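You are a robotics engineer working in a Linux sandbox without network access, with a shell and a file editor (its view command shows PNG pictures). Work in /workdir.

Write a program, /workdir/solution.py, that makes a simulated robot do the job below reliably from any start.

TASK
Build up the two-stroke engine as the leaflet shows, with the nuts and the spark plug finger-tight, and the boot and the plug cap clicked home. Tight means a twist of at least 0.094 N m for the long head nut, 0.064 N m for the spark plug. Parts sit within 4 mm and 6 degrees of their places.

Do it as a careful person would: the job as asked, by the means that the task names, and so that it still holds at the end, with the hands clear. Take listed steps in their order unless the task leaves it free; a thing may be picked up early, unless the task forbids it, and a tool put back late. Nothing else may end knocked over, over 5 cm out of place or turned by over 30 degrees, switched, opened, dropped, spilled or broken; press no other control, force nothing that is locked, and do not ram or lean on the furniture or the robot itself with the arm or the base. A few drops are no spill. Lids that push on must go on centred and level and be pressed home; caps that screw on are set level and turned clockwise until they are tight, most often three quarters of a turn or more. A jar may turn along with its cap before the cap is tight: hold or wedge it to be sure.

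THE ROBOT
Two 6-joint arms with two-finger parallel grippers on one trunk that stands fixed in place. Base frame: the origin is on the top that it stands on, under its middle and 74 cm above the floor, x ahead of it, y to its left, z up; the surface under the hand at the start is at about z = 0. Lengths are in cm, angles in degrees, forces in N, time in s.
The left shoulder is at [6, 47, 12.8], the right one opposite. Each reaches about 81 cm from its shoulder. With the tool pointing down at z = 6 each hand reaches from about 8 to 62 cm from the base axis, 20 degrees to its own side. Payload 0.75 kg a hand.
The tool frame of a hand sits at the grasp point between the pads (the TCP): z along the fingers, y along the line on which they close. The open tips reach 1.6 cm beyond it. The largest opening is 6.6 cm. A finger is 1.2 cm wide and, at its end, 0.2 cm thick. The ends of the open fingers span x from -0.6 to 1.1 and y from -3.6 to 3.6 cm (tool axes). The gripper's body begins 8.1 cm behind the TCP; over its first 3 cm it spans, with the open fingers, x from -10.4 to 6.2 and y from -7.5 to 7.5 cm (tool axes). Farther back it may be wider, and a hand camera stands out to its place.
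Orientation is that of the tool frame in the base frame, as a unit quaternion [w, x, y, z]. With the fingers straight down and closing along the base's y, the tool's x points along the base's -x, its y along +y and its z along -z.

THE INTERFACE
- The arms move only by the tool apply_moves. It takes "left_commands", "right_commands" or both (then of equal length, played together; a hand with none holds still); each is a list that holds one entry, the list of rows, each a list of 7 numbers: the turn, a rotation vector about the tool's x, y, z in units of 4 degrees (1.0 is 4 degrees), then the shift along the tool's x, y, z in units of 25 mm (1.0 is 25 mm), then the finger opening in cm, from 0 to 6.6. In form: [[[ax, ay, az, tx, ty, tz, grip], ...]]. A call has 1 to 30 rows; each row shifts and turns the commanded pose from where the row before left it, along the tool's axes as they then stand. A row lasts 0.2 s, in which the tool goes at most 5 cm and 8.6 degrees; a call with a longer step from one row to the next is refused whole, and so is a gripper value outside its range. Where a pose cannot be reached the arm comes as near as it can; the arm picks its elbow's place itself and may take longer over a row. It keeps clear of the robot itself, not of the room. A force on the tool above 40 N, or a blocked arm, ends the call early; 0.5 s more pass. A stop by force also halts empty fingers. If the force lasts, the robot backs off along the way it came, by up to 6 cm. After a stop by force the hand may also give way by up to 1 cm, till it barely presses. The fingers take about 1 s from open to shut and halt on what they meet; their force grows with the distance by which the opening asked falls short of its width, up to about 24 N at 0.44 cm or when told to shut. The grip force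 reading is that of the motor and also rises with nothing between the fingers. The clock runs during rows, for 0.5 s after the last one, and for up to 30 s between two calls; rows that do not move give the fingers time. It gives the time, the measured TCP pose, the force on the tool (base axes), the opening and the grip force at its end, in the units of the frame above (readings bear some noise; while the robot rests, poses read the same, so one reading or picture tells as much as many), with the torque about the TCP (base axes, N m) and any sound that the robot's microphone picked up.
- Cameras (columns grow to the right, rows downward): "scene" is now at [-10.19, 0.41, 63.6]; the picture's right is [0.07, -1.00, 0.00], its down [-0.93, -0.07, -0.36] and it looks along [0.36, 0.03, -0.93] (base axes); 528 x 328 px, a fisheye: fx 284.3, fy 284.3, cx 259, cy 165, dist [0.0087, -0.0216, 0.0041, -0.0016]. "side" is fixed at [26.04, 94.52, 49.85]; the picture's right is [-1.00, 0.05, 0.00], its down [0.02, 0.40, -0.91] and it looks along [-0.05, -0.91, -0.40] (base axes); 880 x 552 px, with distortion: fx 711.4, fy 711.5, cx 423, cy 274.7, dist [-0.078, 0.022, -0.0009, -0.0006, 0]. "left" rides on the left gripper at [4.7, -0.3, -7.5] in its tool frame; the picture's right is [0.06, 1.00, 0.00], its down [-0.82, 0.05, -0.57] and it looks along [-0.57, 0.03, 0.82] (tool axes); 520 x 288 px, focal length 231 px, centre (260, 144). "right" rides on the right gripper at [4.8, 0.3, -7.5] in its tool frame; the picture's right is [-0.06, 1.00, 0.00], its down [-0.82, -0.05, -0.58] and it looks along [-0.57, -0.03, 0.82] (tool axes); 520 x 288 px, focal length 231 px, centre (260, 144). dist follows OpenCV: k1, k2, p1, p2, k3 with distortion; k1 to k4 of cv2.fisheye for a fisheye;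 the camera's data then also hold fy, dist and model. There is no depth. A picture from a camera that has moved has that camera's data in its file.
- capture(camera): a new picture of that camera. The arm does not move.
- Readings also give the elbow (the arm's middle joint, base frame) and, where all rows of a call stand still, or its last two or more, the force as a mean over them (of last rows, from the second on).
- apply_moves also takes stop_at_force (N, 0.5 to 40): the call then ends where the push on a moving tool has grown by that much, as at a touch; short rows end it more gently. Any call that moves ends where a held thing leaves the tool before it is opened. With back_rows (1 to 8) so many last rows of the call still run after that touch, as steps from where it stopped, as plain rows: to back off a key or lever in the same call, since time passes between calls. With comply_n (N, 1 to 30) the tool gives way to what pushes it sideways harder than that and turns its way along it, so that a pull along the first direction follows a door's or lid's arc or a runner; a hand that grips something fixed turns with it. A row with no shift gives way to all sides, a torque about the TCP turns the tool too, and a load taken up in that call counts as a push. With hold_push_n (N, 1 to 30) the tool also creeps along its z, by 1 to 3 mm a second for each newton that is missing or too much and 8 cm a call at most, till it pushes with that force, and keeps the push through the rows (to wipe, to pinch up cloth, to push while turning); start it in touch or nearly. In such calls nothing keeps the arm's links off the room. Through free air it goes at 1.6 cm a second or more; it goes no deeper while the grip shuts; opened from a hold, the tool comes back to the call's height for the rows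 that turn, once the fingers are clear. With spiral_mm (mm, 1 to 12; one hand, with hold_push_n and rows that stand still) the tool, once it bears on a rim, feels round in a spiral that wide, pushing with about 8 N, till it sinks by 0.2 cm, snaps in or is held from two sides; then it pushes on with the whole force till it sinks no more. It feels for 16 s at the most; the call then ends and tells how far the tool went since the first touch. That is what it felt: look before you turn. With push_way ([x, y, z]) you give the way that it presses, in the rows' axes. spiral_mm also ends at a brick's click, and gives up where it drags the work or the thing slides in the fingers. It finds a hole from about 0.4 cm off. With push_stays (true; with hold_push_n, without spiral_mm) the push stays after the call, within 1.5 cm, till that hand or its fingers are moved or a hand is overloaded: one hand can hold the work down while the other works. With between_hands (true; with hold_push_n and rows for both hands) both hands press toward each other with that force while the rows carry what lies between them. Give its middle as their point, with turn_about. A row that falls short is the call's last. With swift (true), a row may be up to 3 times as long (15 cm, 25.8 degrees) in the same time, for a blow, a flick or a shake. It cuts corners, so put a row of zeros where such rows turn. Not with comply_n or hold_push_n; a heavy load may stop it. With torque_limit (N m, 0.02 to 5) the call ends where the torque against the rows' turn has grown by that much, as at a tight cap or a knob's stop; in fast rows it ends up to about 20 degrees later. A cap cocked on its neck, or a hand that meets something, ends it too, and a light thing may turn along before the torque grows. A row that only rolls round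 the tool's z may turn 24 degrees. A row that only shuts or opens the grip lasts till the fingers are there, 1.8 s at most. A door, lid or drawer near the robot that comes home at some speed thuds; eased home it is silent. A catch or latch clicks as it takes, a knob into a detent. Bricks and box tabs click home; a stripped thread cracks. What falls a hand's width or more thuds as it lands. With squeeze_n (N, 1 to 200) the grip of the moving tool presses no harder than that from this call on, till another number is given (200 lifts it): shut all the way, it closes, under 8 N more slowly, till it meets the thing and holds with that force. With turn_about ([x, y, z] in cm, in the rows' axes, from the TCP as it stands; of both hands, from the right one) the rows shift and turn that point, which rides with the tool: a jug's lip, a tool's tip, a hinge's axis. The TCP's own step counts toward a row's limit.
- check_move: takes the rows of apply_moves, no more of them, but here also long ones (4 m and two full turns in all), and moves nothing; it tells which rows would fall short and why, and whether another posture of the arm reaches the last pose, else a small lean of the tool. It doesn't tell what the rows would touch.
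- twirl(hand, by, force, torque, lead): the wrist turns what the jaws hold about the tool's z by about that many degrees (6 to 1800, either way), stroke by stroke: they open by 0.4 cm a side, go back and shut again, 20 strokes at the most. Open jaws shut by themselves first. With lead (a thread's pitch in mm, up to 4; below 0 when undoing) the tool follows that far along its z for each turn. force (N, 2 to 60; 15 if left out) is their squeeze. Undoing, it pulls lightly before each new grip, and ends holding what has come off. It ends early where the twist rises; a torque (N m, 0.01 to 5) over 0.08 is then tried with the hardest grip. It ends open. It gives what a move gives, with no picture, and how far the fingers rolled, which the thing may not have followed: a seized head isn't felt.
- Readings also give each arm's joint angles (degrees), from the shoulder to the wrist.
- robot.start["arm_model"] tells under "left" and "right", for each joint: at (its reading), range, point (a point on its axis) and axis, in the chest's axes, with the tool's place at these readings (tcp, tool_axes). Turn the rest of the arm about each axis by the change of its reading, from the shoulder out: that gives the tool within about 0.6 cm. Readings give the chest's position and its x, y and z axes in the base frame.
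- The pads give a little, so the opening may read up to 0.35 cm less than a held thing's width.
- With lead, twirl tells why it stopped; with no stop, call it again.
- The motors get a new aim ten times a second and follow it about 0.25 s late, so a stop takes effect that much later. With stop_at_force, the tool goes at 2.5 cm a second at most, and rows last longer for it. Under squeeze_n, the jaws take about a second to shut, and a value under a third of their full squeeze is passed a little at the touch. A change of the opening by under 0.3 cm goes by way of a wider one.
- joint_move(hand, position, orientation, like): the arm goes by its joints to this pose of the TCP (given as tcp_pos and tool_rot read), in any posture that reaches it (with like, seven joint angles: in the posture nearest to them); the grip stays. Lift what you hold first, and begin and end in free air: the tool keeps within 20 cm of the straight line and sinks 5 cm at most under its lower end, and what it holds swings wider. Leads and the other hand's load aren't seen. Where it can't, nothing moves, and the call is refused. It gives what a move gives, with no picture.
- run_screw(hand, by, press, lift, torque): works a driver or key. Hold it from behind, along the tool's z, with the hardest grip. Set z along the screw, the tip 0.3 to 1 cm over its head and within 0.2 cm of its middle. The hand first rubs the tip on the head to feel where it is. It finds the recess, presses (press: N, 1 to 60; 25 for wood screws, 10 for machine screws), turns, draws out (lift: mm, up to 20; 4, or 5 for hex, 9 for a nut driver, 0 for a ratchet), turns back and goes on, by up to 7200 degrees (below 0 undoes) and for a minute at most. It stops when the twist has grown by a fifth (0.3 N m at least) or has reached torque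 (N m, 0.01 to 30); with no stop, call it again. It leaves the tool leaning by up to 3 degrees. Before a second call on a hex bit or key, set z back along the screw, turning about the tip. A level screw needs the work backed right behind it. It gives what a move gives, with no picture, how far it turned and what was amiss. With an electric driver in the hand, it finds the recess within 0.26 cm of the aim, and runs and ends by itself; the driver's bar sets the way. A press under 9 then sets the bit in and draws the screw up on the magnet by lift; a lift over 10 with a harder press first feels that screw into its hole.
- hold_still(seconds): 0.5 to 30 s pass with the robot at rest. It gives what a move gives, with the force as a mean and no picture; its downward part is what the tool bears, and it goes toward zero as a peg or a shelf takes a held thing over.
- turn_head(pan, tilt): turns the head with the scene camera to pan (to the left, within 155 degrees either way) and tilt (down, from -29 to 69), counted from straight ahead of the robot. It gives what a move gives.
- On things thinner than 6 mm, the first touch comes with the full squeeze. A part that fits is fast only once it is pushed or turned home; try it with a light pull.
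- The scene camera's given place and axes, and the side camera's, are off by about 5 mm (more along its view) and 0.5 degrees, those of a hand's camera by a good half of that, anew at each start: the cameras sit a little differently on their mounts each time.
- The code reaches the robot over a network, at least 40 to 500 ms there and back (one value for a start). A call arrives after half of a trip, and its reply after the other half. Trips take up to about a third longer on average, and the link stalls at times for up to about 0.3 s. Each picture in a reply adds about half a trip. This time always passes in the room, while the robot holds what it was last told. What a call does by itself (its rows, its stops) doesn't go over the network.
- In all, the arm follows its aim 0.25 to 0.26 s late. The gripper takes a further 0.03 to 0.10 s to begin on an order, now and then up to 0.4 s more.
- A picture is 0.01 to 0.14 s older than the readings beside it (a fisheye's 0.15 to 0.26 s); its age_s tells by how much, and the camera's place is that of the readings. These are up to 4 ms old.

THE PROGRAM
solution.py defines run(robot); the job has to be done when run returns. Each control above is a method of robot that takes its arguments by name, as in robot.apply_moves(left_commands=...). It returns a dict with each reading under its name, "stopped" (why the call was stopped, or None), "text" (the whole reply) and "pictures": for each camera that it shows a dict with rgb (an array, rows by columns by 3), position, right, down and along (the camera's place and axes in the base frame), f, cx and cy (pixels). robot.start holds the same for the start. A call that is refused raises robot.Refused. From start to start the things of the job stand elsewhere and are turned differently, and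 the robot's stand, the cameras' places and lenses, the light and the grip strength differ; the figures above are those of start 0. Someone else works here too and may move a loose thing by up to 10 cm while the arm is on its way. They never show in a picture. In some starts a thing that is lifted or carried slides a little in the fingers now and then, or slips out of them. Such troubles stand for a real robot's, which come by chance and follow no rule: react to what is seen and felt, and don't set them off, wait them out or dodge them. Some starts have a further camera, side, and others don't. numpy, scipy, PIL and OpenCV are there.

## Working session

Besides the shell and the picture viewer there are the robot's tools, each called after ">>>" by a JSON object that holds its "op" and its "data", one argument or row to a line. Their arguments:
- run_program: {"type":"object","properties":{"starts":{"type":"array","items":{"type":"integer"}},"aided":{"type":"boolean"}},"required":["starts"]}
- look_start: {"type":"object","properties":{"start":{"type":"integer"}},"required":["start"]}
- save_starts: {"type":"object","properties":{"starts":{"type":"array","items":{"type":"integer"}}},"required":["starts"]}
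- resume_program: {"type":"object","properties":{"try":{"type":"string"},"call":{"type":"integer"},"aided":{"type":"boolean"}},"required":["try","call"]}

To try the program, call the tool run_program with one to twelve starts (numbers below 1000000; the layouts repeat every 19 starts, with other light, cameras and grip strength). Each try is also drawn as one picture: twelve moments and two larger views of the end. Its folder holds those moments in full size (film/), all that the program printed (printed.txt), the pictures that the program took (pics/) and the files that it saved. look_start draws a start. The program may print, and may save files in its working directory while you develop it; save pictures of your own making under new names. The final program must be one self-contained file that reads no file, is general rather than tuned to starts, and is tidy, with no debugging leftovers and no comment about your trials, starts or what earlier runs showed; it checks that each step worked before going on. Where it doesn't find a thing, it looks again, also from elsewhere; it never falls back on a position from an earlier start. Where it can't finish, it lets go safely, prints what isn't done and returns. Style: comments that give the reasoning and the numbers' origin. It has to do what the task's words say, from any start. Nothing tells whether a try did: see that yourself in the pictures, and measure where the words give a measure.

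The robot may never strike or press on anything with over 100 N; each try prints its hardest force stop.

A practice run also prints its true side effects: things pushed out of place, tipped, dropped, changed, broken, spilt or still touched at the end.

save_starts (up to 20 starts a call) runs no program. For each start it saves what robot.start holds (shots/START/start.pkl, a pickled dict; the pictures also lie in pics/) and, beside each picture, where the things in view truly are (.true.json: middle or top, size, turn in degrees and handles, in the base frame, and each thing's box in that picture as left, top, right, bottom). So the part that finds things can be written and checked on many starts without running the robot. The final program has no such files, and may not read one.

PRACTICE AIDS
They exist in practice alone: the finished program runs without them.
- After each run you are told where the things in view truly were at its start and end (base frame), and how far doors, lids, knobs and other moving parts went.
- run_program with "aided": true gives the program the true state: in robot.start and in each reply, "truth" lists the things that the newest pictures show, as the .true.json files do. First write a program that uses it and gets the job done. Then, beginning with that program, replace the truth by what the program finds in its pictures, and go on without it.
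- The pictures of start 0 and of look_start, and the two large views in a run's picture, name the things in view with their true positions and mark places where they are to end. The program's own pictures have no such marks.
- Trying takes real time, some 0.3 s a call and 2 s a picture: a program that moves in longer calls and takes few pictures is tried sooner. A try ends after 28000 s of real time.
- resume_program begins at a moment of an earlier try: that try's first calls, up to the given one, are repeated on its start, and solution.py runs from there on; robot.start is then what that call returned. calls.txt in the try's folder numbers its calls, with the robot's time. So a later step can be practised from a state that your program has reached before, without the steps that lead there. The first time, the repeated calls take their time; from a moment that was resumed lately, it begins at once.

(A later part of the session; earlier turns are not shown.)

```bash
cd /workdir; cat src/f_scene.py src/h_hands.py
```

```text
# ======================================================================================
# The scene: looking at the things, and moving a hand among them without touching any.
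# ======================================================================================

def hand_points():
    """Points on the gripper and a finger, each with the radius that covers the gaps between them."""
    def cover(solid, spacing, radius):
        points = solid.skin(spacing)
        return np.c_[points, np.full(len(points), radius)]
    body = [box(-1.8, 2.1, -7.6, 7.6, -10.3, -7.9, "grey"), box(-3.6, 3.2, -2.3, 2.3, -14, -9, "grey"),
            box(-11, -4, -2.7, 2.7, -14, -11.5, "grey"), box(-9.6, -7, -2.7, 2.7, -11.5, -9.9, "grey"),
            box(-3, 3, -3, 3, -22, -14, "grey")]
    body = [cover(solid, 1.6, 0.8) for solid in body] + [cover(box(2.5, 6.1, -0.9, 0.9, -9.2, -7.2, "grey"), 0.7, 0.3)]
    fine, coarse = cover(FINGERS[1].solids[0], 0.3, 0.1), cover(FINGERS[1].solids[0], 0.8, 0.3)
    return np.vstack(body), np.vstack([fine[fine[:, 2] > -0.2], coarse[coarse[:, 2] <= -0.2],
                                       cover(box(-2.5, 2.5, 0.6, 2.7, -7.5, -4.2, "grey"), 1.1, 0.5)])


BODY_POINTS, FINGER_POINTS = hand_points()
# The robot's own fixed parts: the head's mast on its foot, and each arm's base with its box behind.
MAST = Shape([rod(5.3, 0, 7, "grey", edged=False), Solid([(x - 0.16 * z, y, z) for z in (5, 64) for x, y in ring(3)], "grey")], 5)
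ARM_BASE = Shape([rod(10.5, 0, 1.5, "grey", sides=8), rod(7, 0, 8, "grey"), rod(5, 8, 15, "grey"), box(-20, 0, -4.5, 4.5, 0, 5, "grey")], 5)


class Room:
    """The obstacles for one arm at one moment, leaving out some things and, if alone, the other arm."""

    def __init__(self, scene, arm, without=(), alone=False):
        self.arm, self.bench = arm, inv(scene.bench.T)
        other = scene.other(arm)
        clouds = [place(t.T, t.shape.skin(0.8 if t.shape is LEAFLET else 0.3)) for t in scene.things
                  if t not in (scene.bench, arm.load, *without)]
        wood = BENCH.skin(0.3)
        clouds += [place(scene.bench.T, wood[wood[:, 2] > 1]), MAST.skin(1.0)]
        clouds += [ARM_BASE.skin(1.0) + a.shoulder * (1, 1, 0) for a in (arm, other)]
        self.tree = cKDTree(np.vstack(clouds))
        self.other = cKDTree(self.points(other, other.q[None], other.width, None)[0][0] + 1000 * alone * Z)

    @staticmethod
    def points(arm, q, opening, load):
        """Points on the forearm, the hand and what it holds (a shape and its pose), with their radii."""
        finger = FINGER_POINTS + (0, opening / 2, 0, 0)
        local = [BODY_POINTS, finger, finger * (1, -1, 1, 1)]
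        if load:
            skin = place(load[1], load[0].skin(0.7))
            local.append(np.c_[skin, np.full(len(skin), 0.2)])
        local = np.vstack(local)
        T, elbow = forward(arm.shoulder, q + arm.errors.value)
        wrist = T[:, :3, 3] - HAND * T[:, :3, 2]
        forearm = elbow[:, None] + (wrist - elbow)[:, None] * np.linspace(0, 1, 13)[:, None]
        points = np.concatenate([local[:, :3] @ np.swapaxes(T[:, :3, :3], 1, 2) + T[:, None, :3, 3], forearm], 1)
        return place(arm.base.value, points), np.r_[local[:, 3], np.full(13, 3.8)]

    def clearance(self, q, opening, load=None, enough=2.5):
        """The gap between the arm and everything else at each of the joint angles q (n, 6)."""
        points, radii = self.points(self.arm, q, opening, load)
        gap = np.empty(points.shape[:2])
        for part, radius in ((slice(None, -13), 0.8), (slice(-13, None), 3.8)):
            gap[:, part] = self.tree.query(points[:, part], distance_upper_bound=enough + radius)[0]
        on_bench = place(self.bench, points)
        beside = np.maximum(np.maximum(MAT_LOW - on_bench, on_bench - MAT_HIGH)[..., :2].max(-1), 0)
        over_mat = on_bench[..., 2] - MAT_HIGH[2]
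        floor = np.minimum(on_bench[..., 2], np.where(beside > 0, np.hypot(beside, np.maximum(over_mat, 0)), over_mat))
        # Walls and doors may stand close beside and behind the robot, so it keeps over its table.
        walls = np.minimum(63 - np.abs(points[..., 1]), points[..., 0] + 22)
        gap = (np.minimum(np.minimum(gap, floor), walls) - radii).min(1)
        return np.minimum(np.minimum(gap, enough), self.other.query(points[:, ::5], distance_upper_bound=11)[0].min(1) - 8)

    def route(self, goal, margin):
        """Corners of a way in joint space to goal that keeps the margin, or None. Near its two
        ends it may come as close as they are. It tries straight, then over the top, then at random."""
        arm, rng = self.arm, np.random.default_rng(1)
        load = arm.load and (arm.load.shape, arm.load.value)
        ends = np.array([arm.q, goal])
        gaps = self.clearance(ends, arm.width, load, margin)

        def free(a, b):
            q = np.linspace(a, b, 2 + int(travel(a, b) / max(margin, 1.5)))
            need = np.minimum(margin, (gaps - 0.25 + 0.2 * np.maximum(travel(q[:, None], ends) - 7, 0)).min(1))
            return all((self.clearance(q[i::4], arm.width, load, margin) >= need[i::4]).all() for i in range(min(4, len(q))))

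        def raised(q, height):
            T = forward(arm.shoulder, q)[0]
            higher = inverse(arm.shoulder, pose(height * Z) @ T)
            return higher if leeway(higher) > 0 else np.clip(q - (0, 1.3 * height, 0, 0, 0, 0), JOINT_LOW, JOINT_HIGH)

        def shortened(way):
            if len(way) < 3:
                return way
            last = next(i for i in range(len(way) - 1, 0, -1) if i == 1 or free(way[0], way[i]))
            return way[:1] + shortened(way[last:])
        if free(*ends):
            return list(ends)
        trees = [[[q]] for q in ends]
        for attempt in range(400):
            mine, theirs = trees[attempt % 2], trees[1 - attempt % 2]
            if attempt < 8:
                way, target = mine[-1], raised(mine[0][0], 5 + 6 * (attempt // 2))
            else:
                target = ends[0] + rng.random() * (ends[1] - ends[0]) + rng.normal(size=6) * (20, 25, 25, 20, 20, 25) - (0, 15, 0, 0, 0, 0)
                target = np.clip(target, JOINT_LOW, JOINT_HIGH)
                way = min(mine, key=lambda w: travel(w[-1], target))
                target = way[-1] + (target - way[-1]) * min(1, 30 / travel(way[-1], target))
            if free(way[-1], target):
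                mine.append(way + [target])
                for meeting in sorted(theirs, key=lambda w: travel(w[-1], target))[:3]:
                    if free(target, meeting[-1]):
                        whole = mine[-1] + meeting[::-1]
                        return shortened(whole[::-1] if attempt % 2 else whole)
        return None


def travel(a, b):
    """About how many cm the hand moves between two sets of joint angles."""
    return np.linalg.norm((a - b) * (0.9, 0.9, 0.7, 0.4, 0.45, 0.22), axis=-1)


class Scene:
    def __init__(self, robot):
        self.robot, self.belief, self.things = robot, Belief(), []
        self.arms = [Arm(robot, side, self.belief) for side in ("left", "right")]
        self.bench = self.crankcase = None
        self.margin = 5.0    # until the arms are calibrated

    def other(self, arm):
        return self.arms[arm is self.arms[0]]

    def add(self, name, shape, T, covariance):
        self.things.append(Thing(self.belief, name, shape, T, covariance))
        return self.things[-1]

    def go(self, arm, goal, speed=4.0):
        """Take the arm round the obstacles to the joint angles goal. False if it didn't get there."""
        way = Room(self, arm).route(goal, self.margin)
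        if way is None:
            return False
        if arm.adrift:
            arm.sync()
        path = []
        for a, b in zip(way, way[1:]):
            # Speed up and slow down within about three rows.
            count = 3 + int(max(travel(a, b) / speed, np.abs(a - b).max() / (2 * speed)))
            pace = np.minimum(np.minimum(np.arange(count), np.arange(count)[::-1]) + 0.5, 2.5).cumsum()
            path += list(a + np.outer(pace / pace[-1], b - a))
        return arm.follow(path)

    def look(self, arm, first=(), fingers=False):
        """Take a picture with the hand's camera and learn from every known thing in it.
        Returns the view, whose scores tell how well each thing was borne out."""
        view = View(self.robot.capture(camera=arm.side)["pictures"][arm.side])
        self.study(view, arm, first, fingers)
        return view

    def study(self, view, arm, first=(), fingers=False):
        jaws = {side: lambda side=side: inv(arm.mount.value) @ pose((0, side * arm.width / 2, 0)) for side in FINGERS}
        if fingers:
            for side, chain in jaws.items():
                self.measure(view, FINGERS[side], chain, [arm.mount], [])
        view.scores = {}

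        def chain_of(thing):
            if thing.hand is arm:
                return lambda: inv(arm.mount.value) @ thing.value
            return lambda: inv(arm.camera()) @ thing.T

        def size(thing):
            return thing.shape.radius / np.linalg.norm(place(chain_of(thing)(), thing.shape.middle))
        # Big, well-known things come first: they fix the camera for the small ones.
        known = [t for t in self.things if t is not arm.load and t not in first]
        order = sorted(known, key=lambda t: (t is not self.crankcase, t is not self.bench, -size(t)))
        for thing in [t for t in [arm.load] if t] + order + [t for t in first if t is not arm.load]:
            if size(thing) > 0.015:
                others = [(FINGERS[side], chain()) for side, chain in jaws.items()]
                others += [(t.shape, chain_of(t)()) for t in self.things if t is not thing]
                thing.loosen(spread(0.005, 0.01) * (thing is not self.bench))
                unknowns = [thing, arm.mount] if thing.hand is arm else [thing, *arm.unknowns]
                view.scores[thing] = self.measure(view, thing.shape, chain_of(thing), unknowns, others)
        view.T = arm.camera()
        view.fingers = [(FINGERS[side], chain()) for side, chain in jaws.items()]

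    def measure(self, view, shape, chain, unknowns, others):
        """Fit a shape whose pose in the camera's frame is chain(). Returns the share of its
        outline that was found, or None if too little of it can be seen."""
        outline = Outline(view, shape, chain(), others, 800)
        if outline.weight.sum() < 25:
            return None
        T, _, covariance = self.belief.linear(chain, unknowns)
        information = np.linalg.inv(covariance)
        J = outline.misfit(T, 1)[2]
        doubt = np.sqrt(np.average(((J @ covariance) * J).sum(1), weights=outline.weight))    # in pixels
        if outline.weight.sum() < 20 * doubt:
            return None
        starts = [np.zeros(6)]
        if doubt > 1:
            rough = Outline(view, shape, T, others, 150)
            starts += list(search(lambda d, blur: rough.score(many_nudged(T, d), blur), covariance, keep=3))
        fits = [refine(outline, T, d, information, (2.5, 2, 1.5)) for d in starts]
        d, H = max(fits, key=lambda fit: outline.score(nudged(T, fit[0])) - 0.004 * fit[0] @ information @ fit[0])
        if doubt > 1:
            outline = Outline(view, shape, nudged(T, d), others, 800)
            d, H = refine(outline, T, d, information, (2, 1.5, 1.5))
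        score = float(outline.score(nudged(T, d)))
        if score > 0.25:
            self.belief.learn(chain, unknowns, d, H)
        return score


# ======================================================================================
# Taking hold of a part and bringing it to a place.
# ======================================================================================

class Trouble(Exception):
    """A step did not work."""


@dataclass
class Kind:
    """How a part is gripped and mated. A grip is the height of the pinch on the part's axis, the
    part's width there and the directions (degrees about its z) in which the jaws may close."""
    grips: list
    turns: object    # the turns about its axis under which it looks the same
    entry: float     # how far above its seat it first meets what it goes onto
    play: float      # how far it may then be off sideways
    let_go: float = 0    # how far above its seat it may be let go


ROUND, HEX, TWO_WAYS = range(0, 360, 15), range(0, 360, 60), (0, 180)
KINDS = {"reed block": Kind([(2.95, 4.34, TWO_WAYS), (2.95, 4.48, (90, 270))], TWO_WAYS, 2.5, 0.15, 0.2),
         "boot": Kind([(1.9, 3.2, ROUND)], ROUND, 0.95, 0.1),
         "green gasket": Kind([(0.08, 5.8, TWO_WAYS)], TWO_WAYS, 10.85, 0.11, 3),
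         "barrel": Kind([(5.3, 5.8, TWO_WAYS)], (0,), 10.65, 0.07),
         "copper gasket": Kind([(0.08, 5.8, TWO_WAYS)], TWO_WAYS, 4.05, 0.11, 1),
         "head": Kind([(0.85, 5.75, TWO_WAYS)], TWO_WAYS, 3.85, 0.07),
         "washer": Kind([(0.14, 1.49, ROUND)], ROUND, 1.05, 0.045, 0.6),
         "nut": Kind([(1.3, 1.29, range(30, 360, 60))], HEX, 0.75, 0.045),
         "spark plug": Kind([(2.2, 1.58, range(30, 360, 60))], HEX, 1.1, 0.08),
         "plug cap": Kind([(3.2, 1.84, ROUND)], ROUND, 3.5, 0.08)}


def grip_pose(height, closing, lean):
    """The tool in a part's frame. With a lean of 30 degrees the camera looks along the part's axis."""
    return pose(height * Z, turn((closing - 90) * Z) @ turn(lean * Y) @ DOWN) @ pose(-PINCH)


def raised(T, height):
    return pose(height * Z) @ T


def backed(T, distance):
    """The tool drawn back half upward and half along its fingers."""
    return pose(distance * unit(Z - T[:3, 2])) @ T


@dataclass
class Plan:
    arm: Arm
    grip: np.ndarray     # the tool in the part's frame
    width: float
    opening: float
    turn: float          # which of the part's like turns it gets at the goal


def plan_move(scene, part, goal, entry):
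    """The best grip that an arm can take on the part where it lies and keep as far as goal."""
    kind, options = KINDS[part.name], []
    grips = [(grip_pose(height, closing, lean), width, lean) for height, width, ways in kind.grips
             for closing in ways for lean in range(-60, 61, 5)]
    G, leans = np.array([g[0] for g in grips]), np.array([g[2] for g in grips])
    for arm in scene.arms:
        picks = part.T @ G
        at_pick = np.minimum(leeway(arm.joints(picks)), leeway(arm.joints([backed(T, 4) for T in picks])))
        for yaw in kind.turns:
            ends = goal @ pose(R=turn(yaw * Z)) @ G
            room = np.min([at_pick, *(leeway(arm.joints(raised(ends, h))) for h in (0, entry + 1.5))], 0)
            cost = np.abs(leans - 25) / 10 + 8 / np.clip(room, 0.1, 20)
            options += [(cost[i], arm, i, yaw) for i in np.nonzero(room > 1)[0]]
    rooms = {arm: Room(scene, arm, [part], True) for arm in scene.arms}
    own = {arm: Room(scene, arm, alone=True) for arm in scene.arms}

    @functools.cache
    def pick_gap(arm, i):
        T, width = part.T @ G[i], grips[i][1]
        q = arm.joints([backed(T, d) for d in (0, 1, 2, 4)] + [raised(T, 2), raised(T, 4)])
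        return max((min(rooms[arm].clearance(q, opening, enough=0.6).min(), own[arm].clearance(q[:3], opening, enough=0.6).min() + 0.3), opening)
                   for opening in np.minimum([width + 1.0, width + 2.4], WIDE))
    best, least = None, np.inf
    for cost, arm, i, yaw in sorted(options, key=lambda option: option[0]):
        if cost >= least:
            break
        gap, opening = pick_gap(arm, i)
        if gap > 0.05 and cost + 8 * (0.6 - gap) < least:
            T = goal @ pose(R=turn(yaw * Z)) @ G[i]
            q = arm.joints([raised(T, h) for h in np.linspace(kind.let_go, entry + 1.5, 5)])
            gap = min(gap, rooms[arm].clearance(q, min(grips[i][1] + 0.6, WIDE), enough=0.6).min() + 0.2)
            if gap > 0.05 and cost + 8 * (0.6 - gap) < least:
                best, least = Plan(arm, G[i], grips[i][1], opening, yaw), cost + 8 * (0.6 - gap)
    return best
```

```bash
cd /workdir; cat dev/common.py dev/x1.py dev/harness.py dev/mk.sh dev/show.py dev/dv.py
```

```text
NAMES={'green base gasket':'green gasket','copper head gasket':'copper gasket','finned cylinder barrel':'barrel','cylinder head':'head','thick head washer':'washer','reed valve block':'reed block','long head nut':'nut','spark plug':'spark plug','red plug cap':'plug cap','rubber inlet boot':'boot'}
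def from_truth(S,n):
    import json,glob
    T={}
    for f in glob.glob(f'/workdir/shots/{n}/pics/*.true.json'):
        for t in json.load(open(f))['things']: T[t['name'],tuple(t['centre'])]=t
    T=list(T.values()); g=[t for t in T if t['name'].startswith('green')][0]['centre']; E=pose((g[0]+6,g[1]-30,0))
    S.bench=S.add('bench',BENCH,E,spread(.1,.01,.01,.1)); S.crankcase=S.add('crankcase',CRANKCASE,E,spread(.1,.05,.02,.1))
    lx=[20.16,20.75,20.25,19.45,20.32,18.5,19.6,20.15,19.71,20.87,20.88,19.99,19.39,20.32,20.62,20.6,20.2,19.55,21.18]; ly=[-3.62,-1.67,-6.31,-4.3,0.01,7.27,-0.85,-2.06,-4.44,-2.21,-0.5,-8.46,2.89,-0.02,-2.01,3.53,-0.02,-1.57,-2.39]
    S.add('leaflet',LEAFLET,E@pose((lx[n],ly[n],0)),spread(.5,.1,.05,1))
    for i in range(4): S.add('washer',SHAPES['washer'],E@pose((-7.5,-17.5-5*i,1.8)),spread(.1,.5,.03,1))
    for t in T:
        if t['name'] in NAMES and 'washer' not in t['name']:
            k=NAMES[t['name']]; sh=SHAPES[k]; R=turn((t['yaw']+90)*Z)
            S.add(k,sh,pose(t['centre'],R)@pose(-sh.middle),spread(.1,.5+t['tilt'],.05+.02*t['tilt'],20 if k in('nut','spark plug') else 1))
def layout_of(robot):
    best=[]
    for n in range(19):
        s=pickle.load(open(f'/workdir/shots/{n}/start.pkl','rb')); best.append(np.abs(s['pictures']['scene']['rgb'].astype(int)-robot.start['pictures']['scene']['rgb']).mean())
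    return int(np.argmin(best))
def tru(part,r=1.6): return [(t['centre'],t['yaw'],t['tilt']) for t in SPY[0].truth or [] if NAMES.get(t['name'])==part.name and np.linalg.norm(t['centre']-part.middle)<r]
def looking(target,az,tilt,dist):
    R=turn(az*Z)@turn(-tilt*Y)@DOWN; a=np.radians(26); d=R@np.array([-np.sin(a),0,np.cos(a)])
    return pose(np.array(target)-d*dist-R@np.array([4.75,0,-7.5]),R)
def park(S,arm):
    q=arm.joints(pose((24,arm.shoulder[1],30),DOWN))
    if travel(q,arm.q)>3: return S.go(arm,q)
def calibrate(S):
    for arm in S.arms: park(S,arm)
    for arm in S.arms:
        c=place(S.bench.T,(0,0,8)); az=np.degrees(np.arctan2(*(c-arm.shoulder)[1::-1])); sg=np.sign(az)
        for k,(da,tilt,dist) in enumerate(((0,10,34),(35,10,30),(-35,10,30),(-140,-25,28),(10,35,26))):
            q=arm.joints(looking(c,az+sg*da,tilt,dist))
            if leeway(q)>0 and Room(S,arm).clearance(q[None],6.6,enough=5)[0]>2 and S.go(arm,q):
                say('miss',q-arm.q); v=S.look(arm,fingers=True)
        say(arm.errors.value,arm.drag); park(S,arm)
    S.margin=1.5
NOPUSH=np.zeros(6)
def down(n): return np.r_[-n*Z,0,0,0]
def pick(S,part,plan):
    arm=plan.arm; arm.grip=plan.opening
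    if not S.go(arm,arm.joints(backed(part.T@plan.grip,3))): raise Trouble('no way')
    v=S.look(arm,[part]); say('hover',part.name,v.scores.get(part),part.middle,tru(part),np.sqrt(np.diag(part.covariance)))
    arm.line(raised(part.T@plan.grip,.3),.7); say('line miss',arm.gap(raised(part.T@plan.grip,.3),PINCH))
    say('settled',arm.settle(part.T@plan.grip,PINCH,(.08,.08,.06 if part.shape.high[2]<1 else .15,1,1,1)))
    arm.grip=0; arm.send([arm.aim]*3); say('width',arm.width,arm.reply[arm.side+'_grasp_force'],'of',plan.width)
    T=inv(arm.tool())@part.T; F=T@plan.grip@pose(PINCH); R=swing(F[:3,1],Y)
    T=pose(F[:3,3]*(1,0,1),R)@pose(-F[:3,3])@T
    part.reset(T,np.diag([.08,.03,.08,.8,1.5,.8])**2); part.hand=arm; arm.load=part
    U=raised(arm.tool(),3); arm.line(U,.7); v=S.look(arm); say('lift miss',arm.gap(U,PINCH),'local',arm.drag[4:10],'in hand',v.scores.get(part),offset(part.value@plan.grip@pose(PINCH),T@plan.grip@pose(PINCH)),np.sqrt(np.diag(part.covariance)))
def find(S,name): return [t for t in S.things if t.name==name and not t.built_in][0]
def release(S,arm,part,T,opening):
    arm.follow([arm.q],push=NOPUSH); arm.load=None; arm.grip=opening; arm.follow([arm.q],push=NOPUSH); part.hand=None; part.reset(T,spread(.06,.5,.05,1.)); part.built_in=True
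    arm.line(backed(arm.tool(),3),.8)
    v=S.look(arm,[part]); say('released',v.scores.get(part),offset(part.T,T),tru(part))
def engage(S,part,seat,entry=None,depth=.5,force=2):
    arm,kind=part.hand,KINDS[part.name]; goal=lambda h:raised(seat(),h)@inv(part.value); entry=entry or kind.entry
    if not S.go(arm,arm.joints(goal(entry+1.5)),3): raise Trouble('no way')
    yaw=.5 if len(kind.turns)<3 else 4; tol=np.array((kind.play/2,kind.play/2,.12,.8,.8,yaw))
    for h in (1.5,.45):
        if h<1: arm.line(goal(entry+h),.5)
        part.loosen(spread(.02,.3)); v=S.look(arm); say('above',h,v.scores.get(part),v.scores.get(S.crankcase),offset(part.T,raised(seat(),entry+h)),tru(part),part.middle)
    for k in range(8):
        n0=SPY[0].n; e=arm.settle(goal(entry+.25),part.value[:3,3],tol); n0=SPY[0].n-n0
        q0=arm.q; arm.step(goal(entry-depth),part.value[:3,3],tol*(1,1,2,1.5,1.5,1.5),push=down(0)); d=offset(part.T,raised(seat(),entry))
        say('ENGAGE',part.name,k,n0,-e,'->',d,'dq',arm.q-q0,'F',arm.force)
        if d[2]>-depth*.6:
            arm.step(goal(entry-depth),part.value[:3,3],tol*(1,1,2,1.5,1.5,1.5),push=down(force)); d=offset(part.T,raised(seat(),entry)); say('   again',d,'F',arm.force)
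        if d[2]<-depth*.6: return goal
        arm.line(goal(entry+.3),.5)
        if k%2: part.loosen(spread(.03,1.5)); v=S.look(arm); say('   look',v.scores.get(part),offset(part.T,raised(seat(),entry)),tru(part),part.middle)
    raise Trouble('not in')
def lower(S,part,goal,heights,speed=.5,force=0,stop=.35):
    arm=part.hand
    for h in heights:
        ok=arm.line(goal(h),speed,push=down(force)); e=offset(part.T,goal(h)@part.value); say('down',round(h,2),force,e,'F',arm.force,arm.torque,'w',arm.width)
        if not ok or e[2]>stop: return False
    return True
def seat_of(S,name,i=0):
    E=S.crankcase.T; B=lambda n:[t for t in S.things if t.name==n and t.built_in][0].T
    if name=='reed block': return E@pose(np.array(INLET)-2.47*Z)
    if name=='boot': return B('reed block')@pose(3.85*Z)
    if name in('washer','nut'): return E@pose((*STUDS[i],{'washer':20.95,'nut':21.25}[name]))
    if name=='spark plug': return B('head')@pose(1.7*Z)
    if name=='plug cap': return B('spark plug')@pose(2.7*Z)
    return E@pose({'green gasket':11.2,'barrel':11.37,'copper gasket':17.97,'head':18.14}[name]*Z)
def fetch(S,name,i=0):
    kind=KINDS[name]; t0=time.time()
    for part in [t for t in S.things if t.name==name and not t.built_in]:
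        plan=plan_move(S,part,seat_of(S,name,i),kind.entry)
        if plan: break
    if plan is None: raise Trouble('no plan '+name)
    arm=plan.arm; say(name,arm.side,'lean',np.degrees(np.arcsin(plan.grip[2,0])).round(),plan.opening,plan.turn,round(time.time()-t0,1)); park(S,S.other(arm))
    pick(S,part,plan); return part,plan,lambda:seat_of(S,name,i)@pose(R=turn(plan.turn*Z))

def about_axis(T,deg,rise=0): return T@pose(rise*Z,turn(deg*Z))@inv(T)
def plan_turn(S,part,height):
    best=None; az=np.arange(0,360,5); O=pose(part.T[:3,3])
    for arm in S.arms:
        room=Room(S,arm,[part],True)
        for lean in (0,-10,10,-20,20,-30,30):
            q=arm.joints([O@grip_pose(height,a,lean) for a in az]); ok=leeway(q)>3
            if not ok.any(): continue
            ok[ok]=room.clearance(q[ok],2.4,enough=.5)>.15
            smooth=np.abs(q-np.roll(q,1,0)).max(1)<25
            for i in np.nonzero(ok)[0]:
                n=0
                while n<40 and ok[(i-n-1)%72] and smooth[(i-n)%72]: n+=1
                sc=min(n*5,185)-abs(lean)*2+leeway(q[(i-np.arange(n+1))%72]).mean()*.2
                if best is None or sc>best[0]: best=(sc,arm,lean,az[i],n*5)
    return best
def twist(arm,axis,deg,push,pitch=0,rate=7,**o):
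    T=arm.tool(); n=1+int(abs(deg)/rate); q0=arm.q
    path=arm.joints([about_axis(axis,-a,-pitch*a/360)@T for a in np.linspace(0,deg,n+1)[1:]])
    ok=arm.follow(path,push=down(push),**o); return ok,path[-1]-arm.q,-rotvec(arm.tool()@inv(T))[2]
def run(robot):
    robot=SPY[0]=Spy(robot); n=layout_of(robot); S=Scene(robot); from_truth(S,n); calibrate(S); checkpoint(S,'cal')
    for name,i in [(k,0) for k in('reed block','boot','green gasket','barrel','copper gasket','head')]+[('washer',i) for i in range(4)]:
        part,plan,seat=fetch(S,name,i); arm=plan.arm; kind=KINDS[name]
        goal=engage(S,part,seat,depth=.4 if name=='washer' else .5)
        H={'reed block':[.2],'boot':[],'green gasket':[7,3],'barrel':[7,4.5,2,0],'copper gasket':[1],'head':[2,0],'washer':[.3]}[name]
        ok=lower(S,part,goal,H)
        if name=='boot':
            for f in (4,8,12):
                lower(S,part,goal,[0],force=f)
                if 'snap' in robot.last['text']: break
        release(S,arm,part,seat(),min(WIDE,plan.width+1.0)); checkpoint(S,name.split()[0]+str(i))
    part,plan,seat=fetch(S,'nut',0); arm=plan.arm; goal=lambda h:raised(seat(),h)@inv(part.value); entry=.8; tol=np.array((.025,.025,.12,.8,.8,4))
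    S.go(arm,arm.joints(goal(entry+1.5)),3)
    for h in (1.5,.45):
        if h<1: arm.line(goal(entry+h),.5)
        part.loosen(spread(.02,.3)); v=S.look(arm); say('above',h,v.scores.get(part),v.scores.get(S.crankcase),offset(part.T,raised(seat(),entry+h)),tru(part),part.middle)
    say('settled',arm.settle(goal(entry+.2),part.value[:3,3],tol)); checkpoint((S,part,plan),'nutabove')
    for f in (0,3,6):
        arm.step(goal(entry-.4),part.value[:3,3],tol*(1,1,2,1.5,1.5,1.5),push=down(f)); say('press',f,offset(part.T,seat()),arm.force)
    part.loosen(spread(.03,1.5)); v=S.look(arm); say('   look',v.scores.get(part),offset(part.T,seat()),tru(part),part.middle)
    for k in range(2):
        say('twist',twist(arm,seat(),15,4,rate=4),offset(part.T,seat()),arm.force,arm.torque,arm.width)
    part.loosen(spread(.03,1.5)); v=S.look(arm); say('   look',v.scores.get(part),offset(part.T,seat()),tru(part),part.middle)
    release(S,arm,part,part.T,2.4); checkpoint((S,part),'nutset'); say(plan_turn(S,part,1.2))

# ---------------- development harness ----------------
import pickle, time, io, os
np.set_printoptions(suppress=True,linewidth=200,precision=2)
def _named():
    N={'CRANKCASE':CRANKCASE,'BENCH':BENCH,'LEAFLET':LEAFLET,'F-1':FINGERS[-1],'F1':FINGERS[1],'MAST':MAST,'ARM_BASE':ARM_BASE}; N.update(SHAPES)
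    N.update({'class '+k:v for k,v in globals().items() if isinstance(v,type) and v.__module__==Scene.__module__ and k not in('Spy',)})
    N.update({'kind '+k:v for k,v in globals().get('KINDS',{}).items()})
    return N
def save(obj,f):
    ids={id(v):k for k,v in _named().items()}
    class P(pickle.Pickler):
        def persistent_id(s,o): return 'robot' if isinstance(o,Spy) else ids.get(id(o))
    with open(f,'wb') as h: P(h,2).dump(obj)
def load(f,robot=None):
    N=_named(); N['robot']=robot
    class U(pickle.Unpickler):
        def persistent_load(s,k): return N[k]
    return U(open(f,'rb')).load()
class Spy:
    def __init__(s,r): s.r=r; s.start=r.start; s.Refused=r.Refused; s.n=0; s.clock=0; s.truth=None; s.t0=time.time(); s.log=open('replies.txt','w')
    def __getattr__(s,k):
        f=getattr(s.r,k)
        def g(**a):
            s.n+=1; r=f(**a); s.clock=r.get('clock',s.clock); s.truth=r.get('truth',s.truth); s.last=r
            if k!='capture':
                side=[h for h in('left','right') if h+'_commands' in a or a.get('hand')==h]
                lines=[l for l in r['text'].split('\n') if not l.startswith(('left_','right_','chest','head pan','clock','truth')) or any(l.startswith(h) for h in side)]
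                s.log.write(f'{s.n} {k} t={s.clock} '+' | '.join(lines)[:900]+'\n'); s.log.flush()
                odd=[l for l in lines if not l.startswith(("left_","right_")) and "joints allow" not in l and "stops so far" not in l]
                if odd: print(f'   [{s.n}]',' | '.join(odd)[:260])
            return r
        return g
SPY=[None]; NPIC=[0]
def say(*a): print(f'[{SPY[0].n} {SPY[0].clock:.0f}s]',*a,flush=True)
_study=Scene.study
def _study2(self,view,arm,*a,**k):
    if SPY[0] is None: return _study(self,view,arm,*a,**k)
    os.makedirs('dbg',exist_ok=True); n=SPY[0].n; save((self,arm,a,k,{x:view.__dict__[x] for x in('rgb','f','centre','fisheye','T')}),f'dbg/pre{n}.pkl')
    _study(self,view,arm,*a,**k)
    C=inv(view.T); save(dict(items=[(t.shape,C@t.T) for t in self.things]+view.fingers,scores={t.name:s for t,s in view.scores.items() if s is not None},truth=SPY[0].truth),f'dbg/post{n}.pkl')
Scene.study=_study2
def checkpoint(obj,label): save(obj,f'ck_{label}.pkl'); say('checkpoint',label)
def true_of(name,near=None):
    T=[t for t in SPY[0].truth or [] if name in t['name']]
    if near is not None: T=sorted(T,key=lambda t:np.linalg.norm(np.array(t['centre'])-near))[:1]
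    return [(t['centre'],t['yaw'],t['tilt']) for t in T]
#!/bin/bash
# mk.sh experiment.py : development build
cd /workdir; cat src/[a-z]_*.py dev/harness.py "$@" > solution.py; python -m py_compile solution.py && wc -l solution.py
# show.py run n1,n2,.. [scale cols x0 y0 x1 y1] ; prefix n with r for the raw picture
exec(open('dev/dv.py').read()); exec(open('dev/harness.py').read())
def view_of(d):
    T=d['T']; p=dict(rgb=d['rgb'],f=d['f'][0],fy=d['f'][1],cx=d['centre'][0]+.5,cy=d['centre'][1]+.5,position=T[:3,3],right=T[:3,0],down=T[:3,1],along=T[:3,2])
    if d['fisheye'] is not None: p.update(model='fisheye',dist=d['fisheye'])
    return View(p)
if __name__=='__main__' and len(sys.argv)>2:
    run=sys.argv[1]; sc=float(sys.argv[3]) if len(sys.argv)>3 else 1.3; cols=int(sys.argv[4]) if len(sys.argv)>4 else 3; crop=list(map(int,sys.argv[5:9])) or None
    have=sorted(int(f.split('post')[1][:-4]) for f in glob.glob(f'runs/{run}/dbg/post*')); idx=[]
    for t in sys.argv[2].split(','):
        raw=t[0]=='r'; t=t.lstrip('r'); a,b=(t.split('-')*2)[:2]; idx+=[(n,raw) for n in have if int(a)<=n<=int(b)]
    ims=[]
    for n,raw in idx:
        v=view_of(load(f'runs/{run}/dbg/pre{n}.pkl')[4]); d=load(f'runs/{run}/dbg/post{n}.pkl')
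        ims.append(draw(v,[] if raw else d['items'],sc,crop or (0,0,520,288),tag=str(n)))
        if not raw: print(n,{k:round(s,2) for k,s in d['scores'].items() })
    sheet(ims,cols)
import sys,pickle,time,json,glob
for f in sorted(glob.glob('src/[a-z]_*.py')): exec(compile(open(f).read(),f,'exec'))
np.set_printoptions(suppress=True,linewidth=200,precision=2)
def q2R(q): return Rotation.from_quat([q[1],q[2],q[3],q[0]]).as_matrix()
def draw(view,items,sc=1.8,crop=None,gam=.75,tag=''):
    im=(255*(view.rgb[:,:,::-1]/255.)**gam).astype(np.uint8); x0=y0=0
    if crop: x0,y0,x1,y1=crop; im=im[y0:y1,x0:x1]
    im=cv2.resize(im,None,fx=sc,fy=sc,interpolation=cv2.INTER_CUBIC)
    for j,(sh,T) in enumerate(items):
        o=Outline(view,sh,T,items[:j]+items[j+1:],limit=5000)
        for u,v in ((o.seen(T)[1]-(x0,y0)+.5)*sc-.5)[o.weight>0]:
            u,v=int(round(u)),int(round(v))
            if 0<=u and 0<=v: im[v:v+1,u:u+2]=[(255,0,255),(0,255,255),(255,255,0),(0,0,255)][j%4]
    cv2.putText(im,tag,(5,16),0,.5,(0,255,255),1)
    return im
def sheet(ims,cols,f='dev/v.png'):
    ims=list(ims)
    while len(ims)%cols: ims.append(ims[0]*0)
    cv2.imwrite(f,np.vstack([np.hstack(ims[i:i+cols]) for i in range(0,len(ims),cols)]))
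class Par(dict): pass
def truth_of(n):
    T={}
    for f in glob.glob(f'shots/{n}/pics/*.true.json'):
        for t in json.load(open(f))['things']: T[t['name'],tuple(t['centre'])]=t
    return list(T.values())
def engine_of(T):
    for k,d in(('crankcase',(0,0)),('green',(6,-30)),('copper',(-5.5,-30))):
        for t in T:
            if t['name'].startswith(k): return pose((t['centre'][0]+d[0],t['centre'][1]+d[1],0))
```

```bash
cd /workdir; ls runs; for s in 2 5 8 12; do echo == $s; grep -E "ENGAGE|again|heard|look " runs/009_start$s/printed.txt | cut -c1-130 | awk '{print}' | head -60 | cut -c1-125; done | head -120
```

```text
002_start1
003_start6
004_start0
005_start10
005_start13
006_start12
006_start2
006_start5
007_start2
007_start5
008_start12
008_start2
008_start5
008_start8
009_start12
009_start2
009_start5
009_start8
== 2
[46 139s] ENGAGE reed block 0 0 [ 0.06  0.03  0.12 -0.02  0.03 -0.02] -> [ 0.04 -0.01 -0.51  0.98  0.41 -0.36] dq [-0.04  1.4
[70 190s] ENGAGE boot 0 4 [-0.01  0.04  0.05  0.23  0.12  0.52] -> [-0.01  0.02 -0.33  0.44  0.6   1.98] dq [ 0.02  0.94 -0.0
   [71] heard: snap
[93 238s] ENGAGE green gasket 0 2 [-0.07  0.01 -0.06  0.09  0.14  0.07] -> [-0.07 -0.12 -0.39 -0.23 -0.   -0.24] dq [-0.02 -0
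[122 304s] ENGAGE barrel 0 6 [ 0.   -0.03  0.26 -1.38  0.12 -0.02] -> [-0.04 -0.06  0.06 -1.04  0.32 -0.07] dq [-0.01  0.06  
[123 306s]    again [-0.04  0.04 -0.48 -0.46  0.52  0.02] F [-1.6  6.1 -9.3]
[148 366s] ENGAGE copper gasket 0 2 [ 0.04 -0.01 -0.03 -0.28  0.07  0.01] -> [-0.01  0.04 -0.33  0.38  0.45 -0.12] dq [ 0.06 
[167 412s] ENGAGE head 0 0 [ 0.01 -0.02  0.11 -0.09 -0.25 -0.21] -> [-0.   -0.05 -0.26 -0.73 -0.17  0.07] dq [ 0.01  0.37  0.
[168 413s]    again [-0.01 -0.05 -0.4  -0.98 -0.37  0.11] F [ 1.4  3.3 -2.4]
[196 480s] ENGAGE washer 0 6 [ 0.02 -0.1   0.08 -0.16  0.03 -0.17] -> [ 0.01  0.01 -0.14 -0.81  0.03  0.22] dq [ 0.02  0.55 -
[196 480s]    again [ 0.01  0.01 -0.14 -0.81  0.03  0.22] F [0.  2.1 0. ]
[203 490s] ENGAGE washer 1 5 [-0.03  0.02  0.08  0.16  0.08  0.  ] -> [-0.03 -0.11 -0.38 -0.04  0.83 -2.3 ] dq [-0.03  0.51  
[230 547s] ENGAGE washer 0 6 [-0.02 -0.03 -0.01 -0.11 -0.03 -2.31] -> [-0.06 -0.08 -0.37 -0.47  0.08 -3.67] dq [-0.01  0.61  
[251 595s] ENGAGE washer 0 1 [-0.01 -0.02  0.06  0.19  0.11 -0.51] -> [-0.04 -0.09 -0.22 -0.15  0.26 -1.65] dq [0.01 0.46 0.2
[252 597s]    again [-0.07 -0.04 -0.6  -0.51  0.61 -2.  ] F [-0.1 -6.6 -1.1]
[274 646s] ENGAGE washer 0 3 [-0.01  0.02  0.08  0.15  0.24 -0.91] -> [-0.01  0.01 -0.45 -0.13  0.4  -2.04] dq [-0.    0.4   
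[297 701s]    look 0.36969245259804706 [-0.02 -0.05  1.04  1.13 -1.    2.52] [([21.6, 4.0, 23.0], -28.0, 0)] [21.56  3.93 23.
[300 706s]    look 0.3173763758307152 [ -0.04  -0.05   1.04   1.57  -1.28 -27.33] [([21.6, 4.0, 23.0], -57.0, 0)] [21.53  3.9
== 5
[43 136s] ENGAGE reed block 0 3 [ 0.04  0.03 -0.08  0.34 -0.   -0.02] -> [-0.03 -0.06 -0.12  0.25  0.65 -0.12] dq [ 0.17  0.5
[44 138s]    again [-0.01 -0.04 -0.12  0.35  0.72  0.08] F [-2.5  1.7  2.8]
[46 141s] ENGAGE reed block 1 0 [-0.01  0.02 -0.03 -0.01  0.16  0.11] -> [ 0.07 -0.02 -0.26  0.35  0.09 -0.39] dq [-0.06  0.7
[47 143s]    again [ 0.    0.11 -0.58  0.88  0.7   0.03] F [ 0.6 -0.3  0.1]
[70 200s] ENGAGE boot 0 1 [-0.02 -0.03  0.04  0.24 -0.06 -0.36] -> [-0.03 -0.01 -0.22 -0.03  0.28 -2.2 ] dq [-0.02  0.75 -0.0
[71 202s]    again [ 0.1   0.05 -0.51  0.21  0.09 -2.5 ] F [ 1.1 -1.5 -0.1]
   [72] heard: snap
[90 251s] ENGAGE green gasket 0 1 [0.02 0.06 0.05 0.28 0.32 0.1 ] -> [-0.08  0.12 -0.73  0.47  0.49 -0.24] dq [ 0.    0.01  1
[115 312s] ENGAGE barrel 0 6 [ 0.07 -0.27 -0.06 -0.6   0.35  0.01] -> [ 0.01 -0.05 -0.5   0.04  0.68  0.01] dq [ 0.05  0.01  
[142 376s] ENGAGE copper gasket 0 6 [ 0.04 -0.06  0.12  0.06  0.06  0.17] -> [ 0.01  0.12 -0.29  0.96  0.46 -0.13] dq [0.08 0
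[143 378s]    again [ 0.11  0.09 -0.94  0.65  0.12  0.19] F [ 4.5 -6.3  2.1]
[165 433s] ENGAGE head 0 3 [ 0.01  0.01  0.02 -0.13  0.23  0.02] -> [-0.07 -0.11 -0.16 -0.67  0.61  0.03] dq [-0.02  0.04  0.
[166 435s]    again [-0.05 -0.08 -0.45 -0.99  0.78  0.03] F [1.4 1.4 0.2]
[190 503s] ENGAGE washer 0 1 [-0.03  0.01  0.03  0.27  0.38 -0.04] -> [-0.02 -0.04 -0.37  0.36  1.06  1.25] dq [-0.03  0.62  
[210 551s] ENGAGE washer 0 2 [ 0.05 -0.02  0.02  0.37  0.03 -0.47] -> [-0.01  0.16 -0.37  1.69  0.13 -1.26] dq [-0.    0.39  
[236 616s] ENGAGE washer 0 6 [-0.05 -0.12  0.15 -0.41  0.66 -0.19] -> [-0.05 -0.04 -0.07 -0.44  0.99 -0.91] dq [ 0.02  0.37  
[237 618s]    again [-0.08 -0.1  -0.09 -0.28  1.44 -2.06] F [ -3.2 -10.4  -1.8]
[244 631s] ENGAGE washer 1 5 [-0.04  0.01  0.15  0.04  0.27 -1.14] -> [-0.04 -0.02 -0.42 -0.12  1.04 -2.96] dq [-0.01  0.57  
[270 693s] ENGAGE washer 0 6 [ 0.04  0.05  0.26 -0.37 -0.25  0.93] -> [ 0.01 -0.04 -0.4  -1.31 -0.18  1.56] dq [ 0.01  0.19  
[297 762s]    look 0.42229527987440146 [-0.07  0.08  0.59 -0.44  1.82  2.16] [([31.6, 9.0, 23.0], -27.0, 0)] [31.56  9.01 23.
[300 768s]    look 0.5859235152410205 [  0.02   0.07   0.56  -0.33  -0.42 -27.81] [([31.6, 9.0, 23.0], -57.0, 0)] [31.62  9. 
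== 8
[39 118s] ENGAGE reed block 0 1 [ 0.05  0.05 -0.01  0.31  0.3   0.09] -> [ 0.25 -0.27  0.05 -0.78 -0.54  0.11] dq [ 0.   -0.0
[40 119s]    again [ 0.21 -0.2   0.04 -0.41 -0.44  0.12] F [-3.7  2.5  2.8]
[45 128s] ENGAGE reed block 1 3 [ 0.03 -0.02 -0.   -0.07 -0.19  0.  ] -> [ 0.02 -0.03 -0.32  0.33  0.29 -0.15] dq [-0.    0.7
[63 175s] ENGAGE boot 0 0 [-0.03  0.03  0.11  0.05  0.   -0.06] -> [ 0.08 -0.07 -0.28 -0.37  0.13 -1.33] dq [ 0.01  0.8   0.0
[64 176s]    again [ 0.12 -0.02 -0.78  0.14  0.27 -0.99] F [ 3.7 -3.   0.4]
   [65] heard: snap
[84 224s] ENGAGE green gasket 0 1 [-0.03  0.03 -0.06  0.11 -0.04  0.09] -> [-0.13  0.1  -0.38  0.82  0.48 -0.24] dq [-0.03  0
[115 308s] ENGAGE barrel 0 6 [-0.05  0.03  0.26 -0.38  0.23  0.17] -> [-0.04 -0.06 -0.2   0.14  0.71 -0.18] dq [-0.02  0.66  
[116 310s]    again [-0.01  0.08 -0.63  0.82  0.94 -0.17] F [-4.1  4.4 -9.3]
[140 375s] ENGAGE copper gasket 0 2 [ 0.01 -0.03 -0.   -0.3  -0.09  0.04] -> [-0.07  0.06 -0.46  0.21  0.36  0.1 ] dq [-0.01 
[165 435s] ENGAGE head 0 6 [ 0.09  0.06 -0.18  0.13 -0.16 -0.21] -> [-0.03 -0.12 -0.31 -0.61 -0.01  0.21] dq [ 0.02  0.03  0.
[194 513s] ENGAGE washer 0 6 [-0.05  0.08 -0.16  0.12  0.41 -0.09] -> [ 0.02  0.04 -0.17  0.22  0.51  0.35] dq [-0.01  0.34 -
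[195 514s]    again [-0.01  0.03 -0.42  0.89  0.62 -0.84] F [ 3.6 -6.3  5.3]
[217 576s] ENGAGE washer 0 1 [-0.04  0.01 -0.12 -0.46  0.13  0.7 ] -> [ 0.02 -0.06 -0.44 -1.05  0.69 -0.28] dq [-0.01  0.21  
[240 629s] ENGAGE washer 0 5 [-0.02  0.04 -0.06  0.06 -0.01 -0.27] -> [-0.04 -0.04 -0.2  -0.16  0.78 -1.49] dq [-0.02 -0.01  
[241 631s]    again [-0.01 -0.09 -0.55 -0.59  0.48 -0.68] F [-6.1 -7.9 -3.6]
[263 688s] ENGAGE washer 0 2 [ 0.02  0.02  0.06  0.21 -0.3   1.08] -> [-0.03 -0.1  -0.13 -0.53 -0.12  1.26] dq [ 0.01  0.21  
[264 690s]    again [ 0.    0.01 -0.5  -0.91 -0.26  2.06] F [ 6.1 10.7  7.5]
[290 744s]    look 0.46230335706507814 [-0.01  0.    0.54  0.92 -1.78  0.53] [([36.6, 9.0, 23.0], 30.0, 1)] [36.54  8.95 23.0
[293 750s]    look 0.385040998200268 [  0.02   0.03   0.53   0.83  -1.66 -29.32] [([36.6, 9.0, 23.0], 1.0, 0)] [36.58  8.99 2
== 12
[49 146s] ENGAGE reed block 0 1 [ 0.01 -0.05 -0.05 -0.01  0.24 -0.07] -> [-0.09 -0.02 -0.46  0.62  0.83 -0.37] dq [-0.01  0.8
[68 191s] ENGAGE boot 0 1 [ 0.03  0.03 -0.    0.37  0.24  1.15] -> [ 0.01  0.09 -0.42  0.64  0.97  2.7 ] dq [ 0.01  0.85 -0.0
   [69] heard: snap
[88 238s] ENGAGE green gasket 0 1 [ 0.    0.07  0.02  0.13 -0.47 -0.04] -> [ 0.01  0.09 -0.34  0.72 -0.09 -0.01] dq [ 0.02  0
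[110 288s] ENGAGE barrel 0 2 [ 0.01  0.05 -0.06  0.22 -0.31 -0.04] -> [-0.09  0.18  0.02  0.58  0.07  0.26] dq [ 0.    0.01  
[111 290s]    again [-0.08  0.16 -0.04  0.79  0.16  0.16] F [-0.6  1.2 -2.6]
[116 297s] ENGAGE barrel 1 3 [-0.02 -0.02  0.02 -0.2   0.16 -0.14] -> [-0.09  0.12 -0.09  0.25  0.26 -0.59] dq [ 0.02 -0.01  
[117 299s]    again [-0.1   0.14 -0.09  0.29  0.32 -0.43] F [-0.8 -1.2 -3.1]
[119 300s]    look 0.7813076865418708 [-0.07  0.13  0.21 -0.01  0.14 -0.54] [([29.6, 0.8, 25.8], -90.0, 0)] [29.42  0.79 25.6
[126 312s] ENGAGE barrel 2 6 [ 0.14 -0.16  0.08 -1.18 -0.39  0.27] -> [-0.02  0.02 -0.07 -0.6   0.04  0.24] dq [-0.01 -0.02  
[127 314s]    again [-0.03  0.13 -0.08 -0.4   0.05  0.23] F [ 3.3 -4.5 -0.7]
[135 326s] ENGAGE barrel 3 6 [ 0.11 -0.16  0.11 -0.78 -0.61  0.46] -> [ 0.08 -0.09 -0.1  -0.2  -0.41  0.1 ] dq [0.   0.31 0.2
[136 327s]    again [ 0.04 -0.03 -0.22 -0.04 -0.22  0.11] F [-3.7  3.6 -8. ]
[138 329s]    look 0.7820702792867325 [ 0.01 -0.14  0.78 -0.72 -0.31  0.22] [([29.5, 0.7, 26.3], -90.0, 1)] [29.49  0.56 26.2
[142 336s] ENGAGE barrel 4 3 [ 0.03  0.03  0.1   0.03 -0.15  0.1 ] -> [ 0.02  0.04 -0.08  0.42  0.33  0.41] dq [ 0.04  0.28  
[143 338s]    again [-0.02 -0.02 -0.38  0.74  0.55  0.55] F [ 3.2 -5.8  0.2]
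[169 402s] ENGAGE copper gasket 0 2 [-0.05  0.03  0.06  0.22  0.37 -0.2 ] -> [ 0.    0.06 -0.47  0.31  0.31 -0.1 ] dq [ 0.02 
[192 458s] ENGAGE head 0 1 [ 0.03 -0.03  0.06  0.12  0.3  -0.26] -> [-0.05 -0.    0.09 -0.04  0.28  0.06] dq [ 0.08  0.05  0.
[193 459s]    again [-0.06 -0.01 -0.14 -0.21  0.23 -0.04] F [3.5 6.5 1.5]
[196 464s] ENGAGE head 1 1 [ 0.03  0.02 -0.02 -0.01 -0.1  -0.09] -> [-0.06 -0.01  0.05 -0.19  0.08  0.12] dq [ 0.01  0.02  0.
[197 465s]    again [-0.07 -0.04  0.04 -0.23  0.08  0.12] F [ 3.5  6.1 -0.1]
[199 467s]    look 0.3200525418560539 [-0.09  0.01  0.37  0.14  0.83 -0.11] [([29.4, 1.4, 23.2], 90.0, 1)] [29.41  1.46 23.95
[202 472s] ENGAGE head 2 2 [ 0.03  0.01  0.07  0.17  0.41 -0.04] -> [-0.1   0.02  0.05 -0.01  0.53  0.1 ] dq [ 0.12  0.01  0.
[203 474s]    again [-0.09  0.01 -0.25 -0.35  0.57 -0.07] F [ 0.5  1.2 -2.1]
[208 481s] ENGAGE head 3 3 [ 0.01  0.02  0.03  0.01 -0.38 -0.15] -> [-0.01  0.01  0.01 -0.13 -0.38 -0.03] dq [ 0.02 -0.01  0.
[209 483s]    again [-0.08 -0.   -0.29 -0.37 -0.1  -0.03] F [-3.7 -3.9 -9.1]
[211 484s]    look 0.32349770059886196 [-0.1   0.02  0.3   0.17  0.77  0.05] [([29.4, 1.4, 23.1], 90.0, 1)] [29.4   1.47 23.8
[218 496s] ENGAGE head 4 6 [-0.02  0.    0.12 -0.09  0.11 -0.03] -> [-0.09  0.03  0.01 -0.4   0.16  0.04] dq [ 0.13  0.13  0.
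[219 497s]    again [-0.08  0.02 -0.25 -0.78 -0.15  0.1 ] F [-3.8 -2.9 -6. ]
[226 508s] ENGAGE head 5 5 [-0.02  0.01 -0.09 -0.11 -0.06 -0.08] -> [-0.    0.05  0.01 -0.38 -0.13 -0.01] dq [ 0.08  0.26 -0.
[227 510s]    again [-0.04  0.03 -0.57 -1.13  0.19  0.11] F [-5.2 -7.8 -8.8]
[253 575s] ENGAGE washer 0 4 [-0.01 -0.01  0.06  0.54 -0.15 -0.18] -> [-0.08 -0.16 -0.14 -0.28 -0.02  0.41] dq [ 0.01  0.26  
[254 577s]    again [-0.01 -0.13 -0.21 -0.53 -0.38  1.07] F [1.5 2.1 1.6]
[262 589s] ENGAGE washer 1 6 [-0.01  0.15  0.05  0.27 -0.17  0.46] -> [ 0.02 -0.06 -0.33 -0.67 -0.04  0.4 ] dq [ 0.    0.08  
[286 640s] ENGAGE washer 0 1 [-0.01  0.01  0.1   0.07 -0.29 -0.46] -> [ 0.01 -0.02 -0.3  -0.04 -0.14 -2.37] dq [ 0.01  0.63  
[312 696s] ENGAGE washer 0 6 [ 0.01 -0.11  0.11 -0.53  0.09 -0.25] -> [-0.03  0.03 -0.07 -0.03  0.67 -2.26] dq [ 0.04  0.63 -
[313 697s]    again [-0.03  0.01 -0.09  0.53  0.85 -3.56] F [3.2 7.5 4.7]
[321 710s] ENGAGE washer 1 6 [-0.04  0.01  0.12  0.1   0.22 -0.39] -> [ 0.01 -0.   -0.29  0.62  0.9  -3.11] dq [-0.08  0.56  
[345 766s] ENGAGE washer 0 5 [ 0.02  0.01 -0.1  -0.11  0.07 -0.42] -> [ 0.09 -0.02 -0.21 -0.35  0.05 -0.68] dq [-0.02  0.12  
[346 767s]    again [ 0.04 -0.01 -0.32 -0.11  0.43 -1.11] F [2.4 6.1 3.3]
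[376 830s]    look 0.4806314304193114 [-0.05  0.05  0.39 -0.61 -1.17  2.99] [([31.6, 4.0, 23.0], -28.0, 0)] [31.51  3.96 22.9
[379 836s]    look 0.5053789329904907 [  0.01   0.05   0.36  -1.04  -1.27 -25.99] [([31.6, 4.0, 23.0], -57.0, 0)] [31.58  3.9
```

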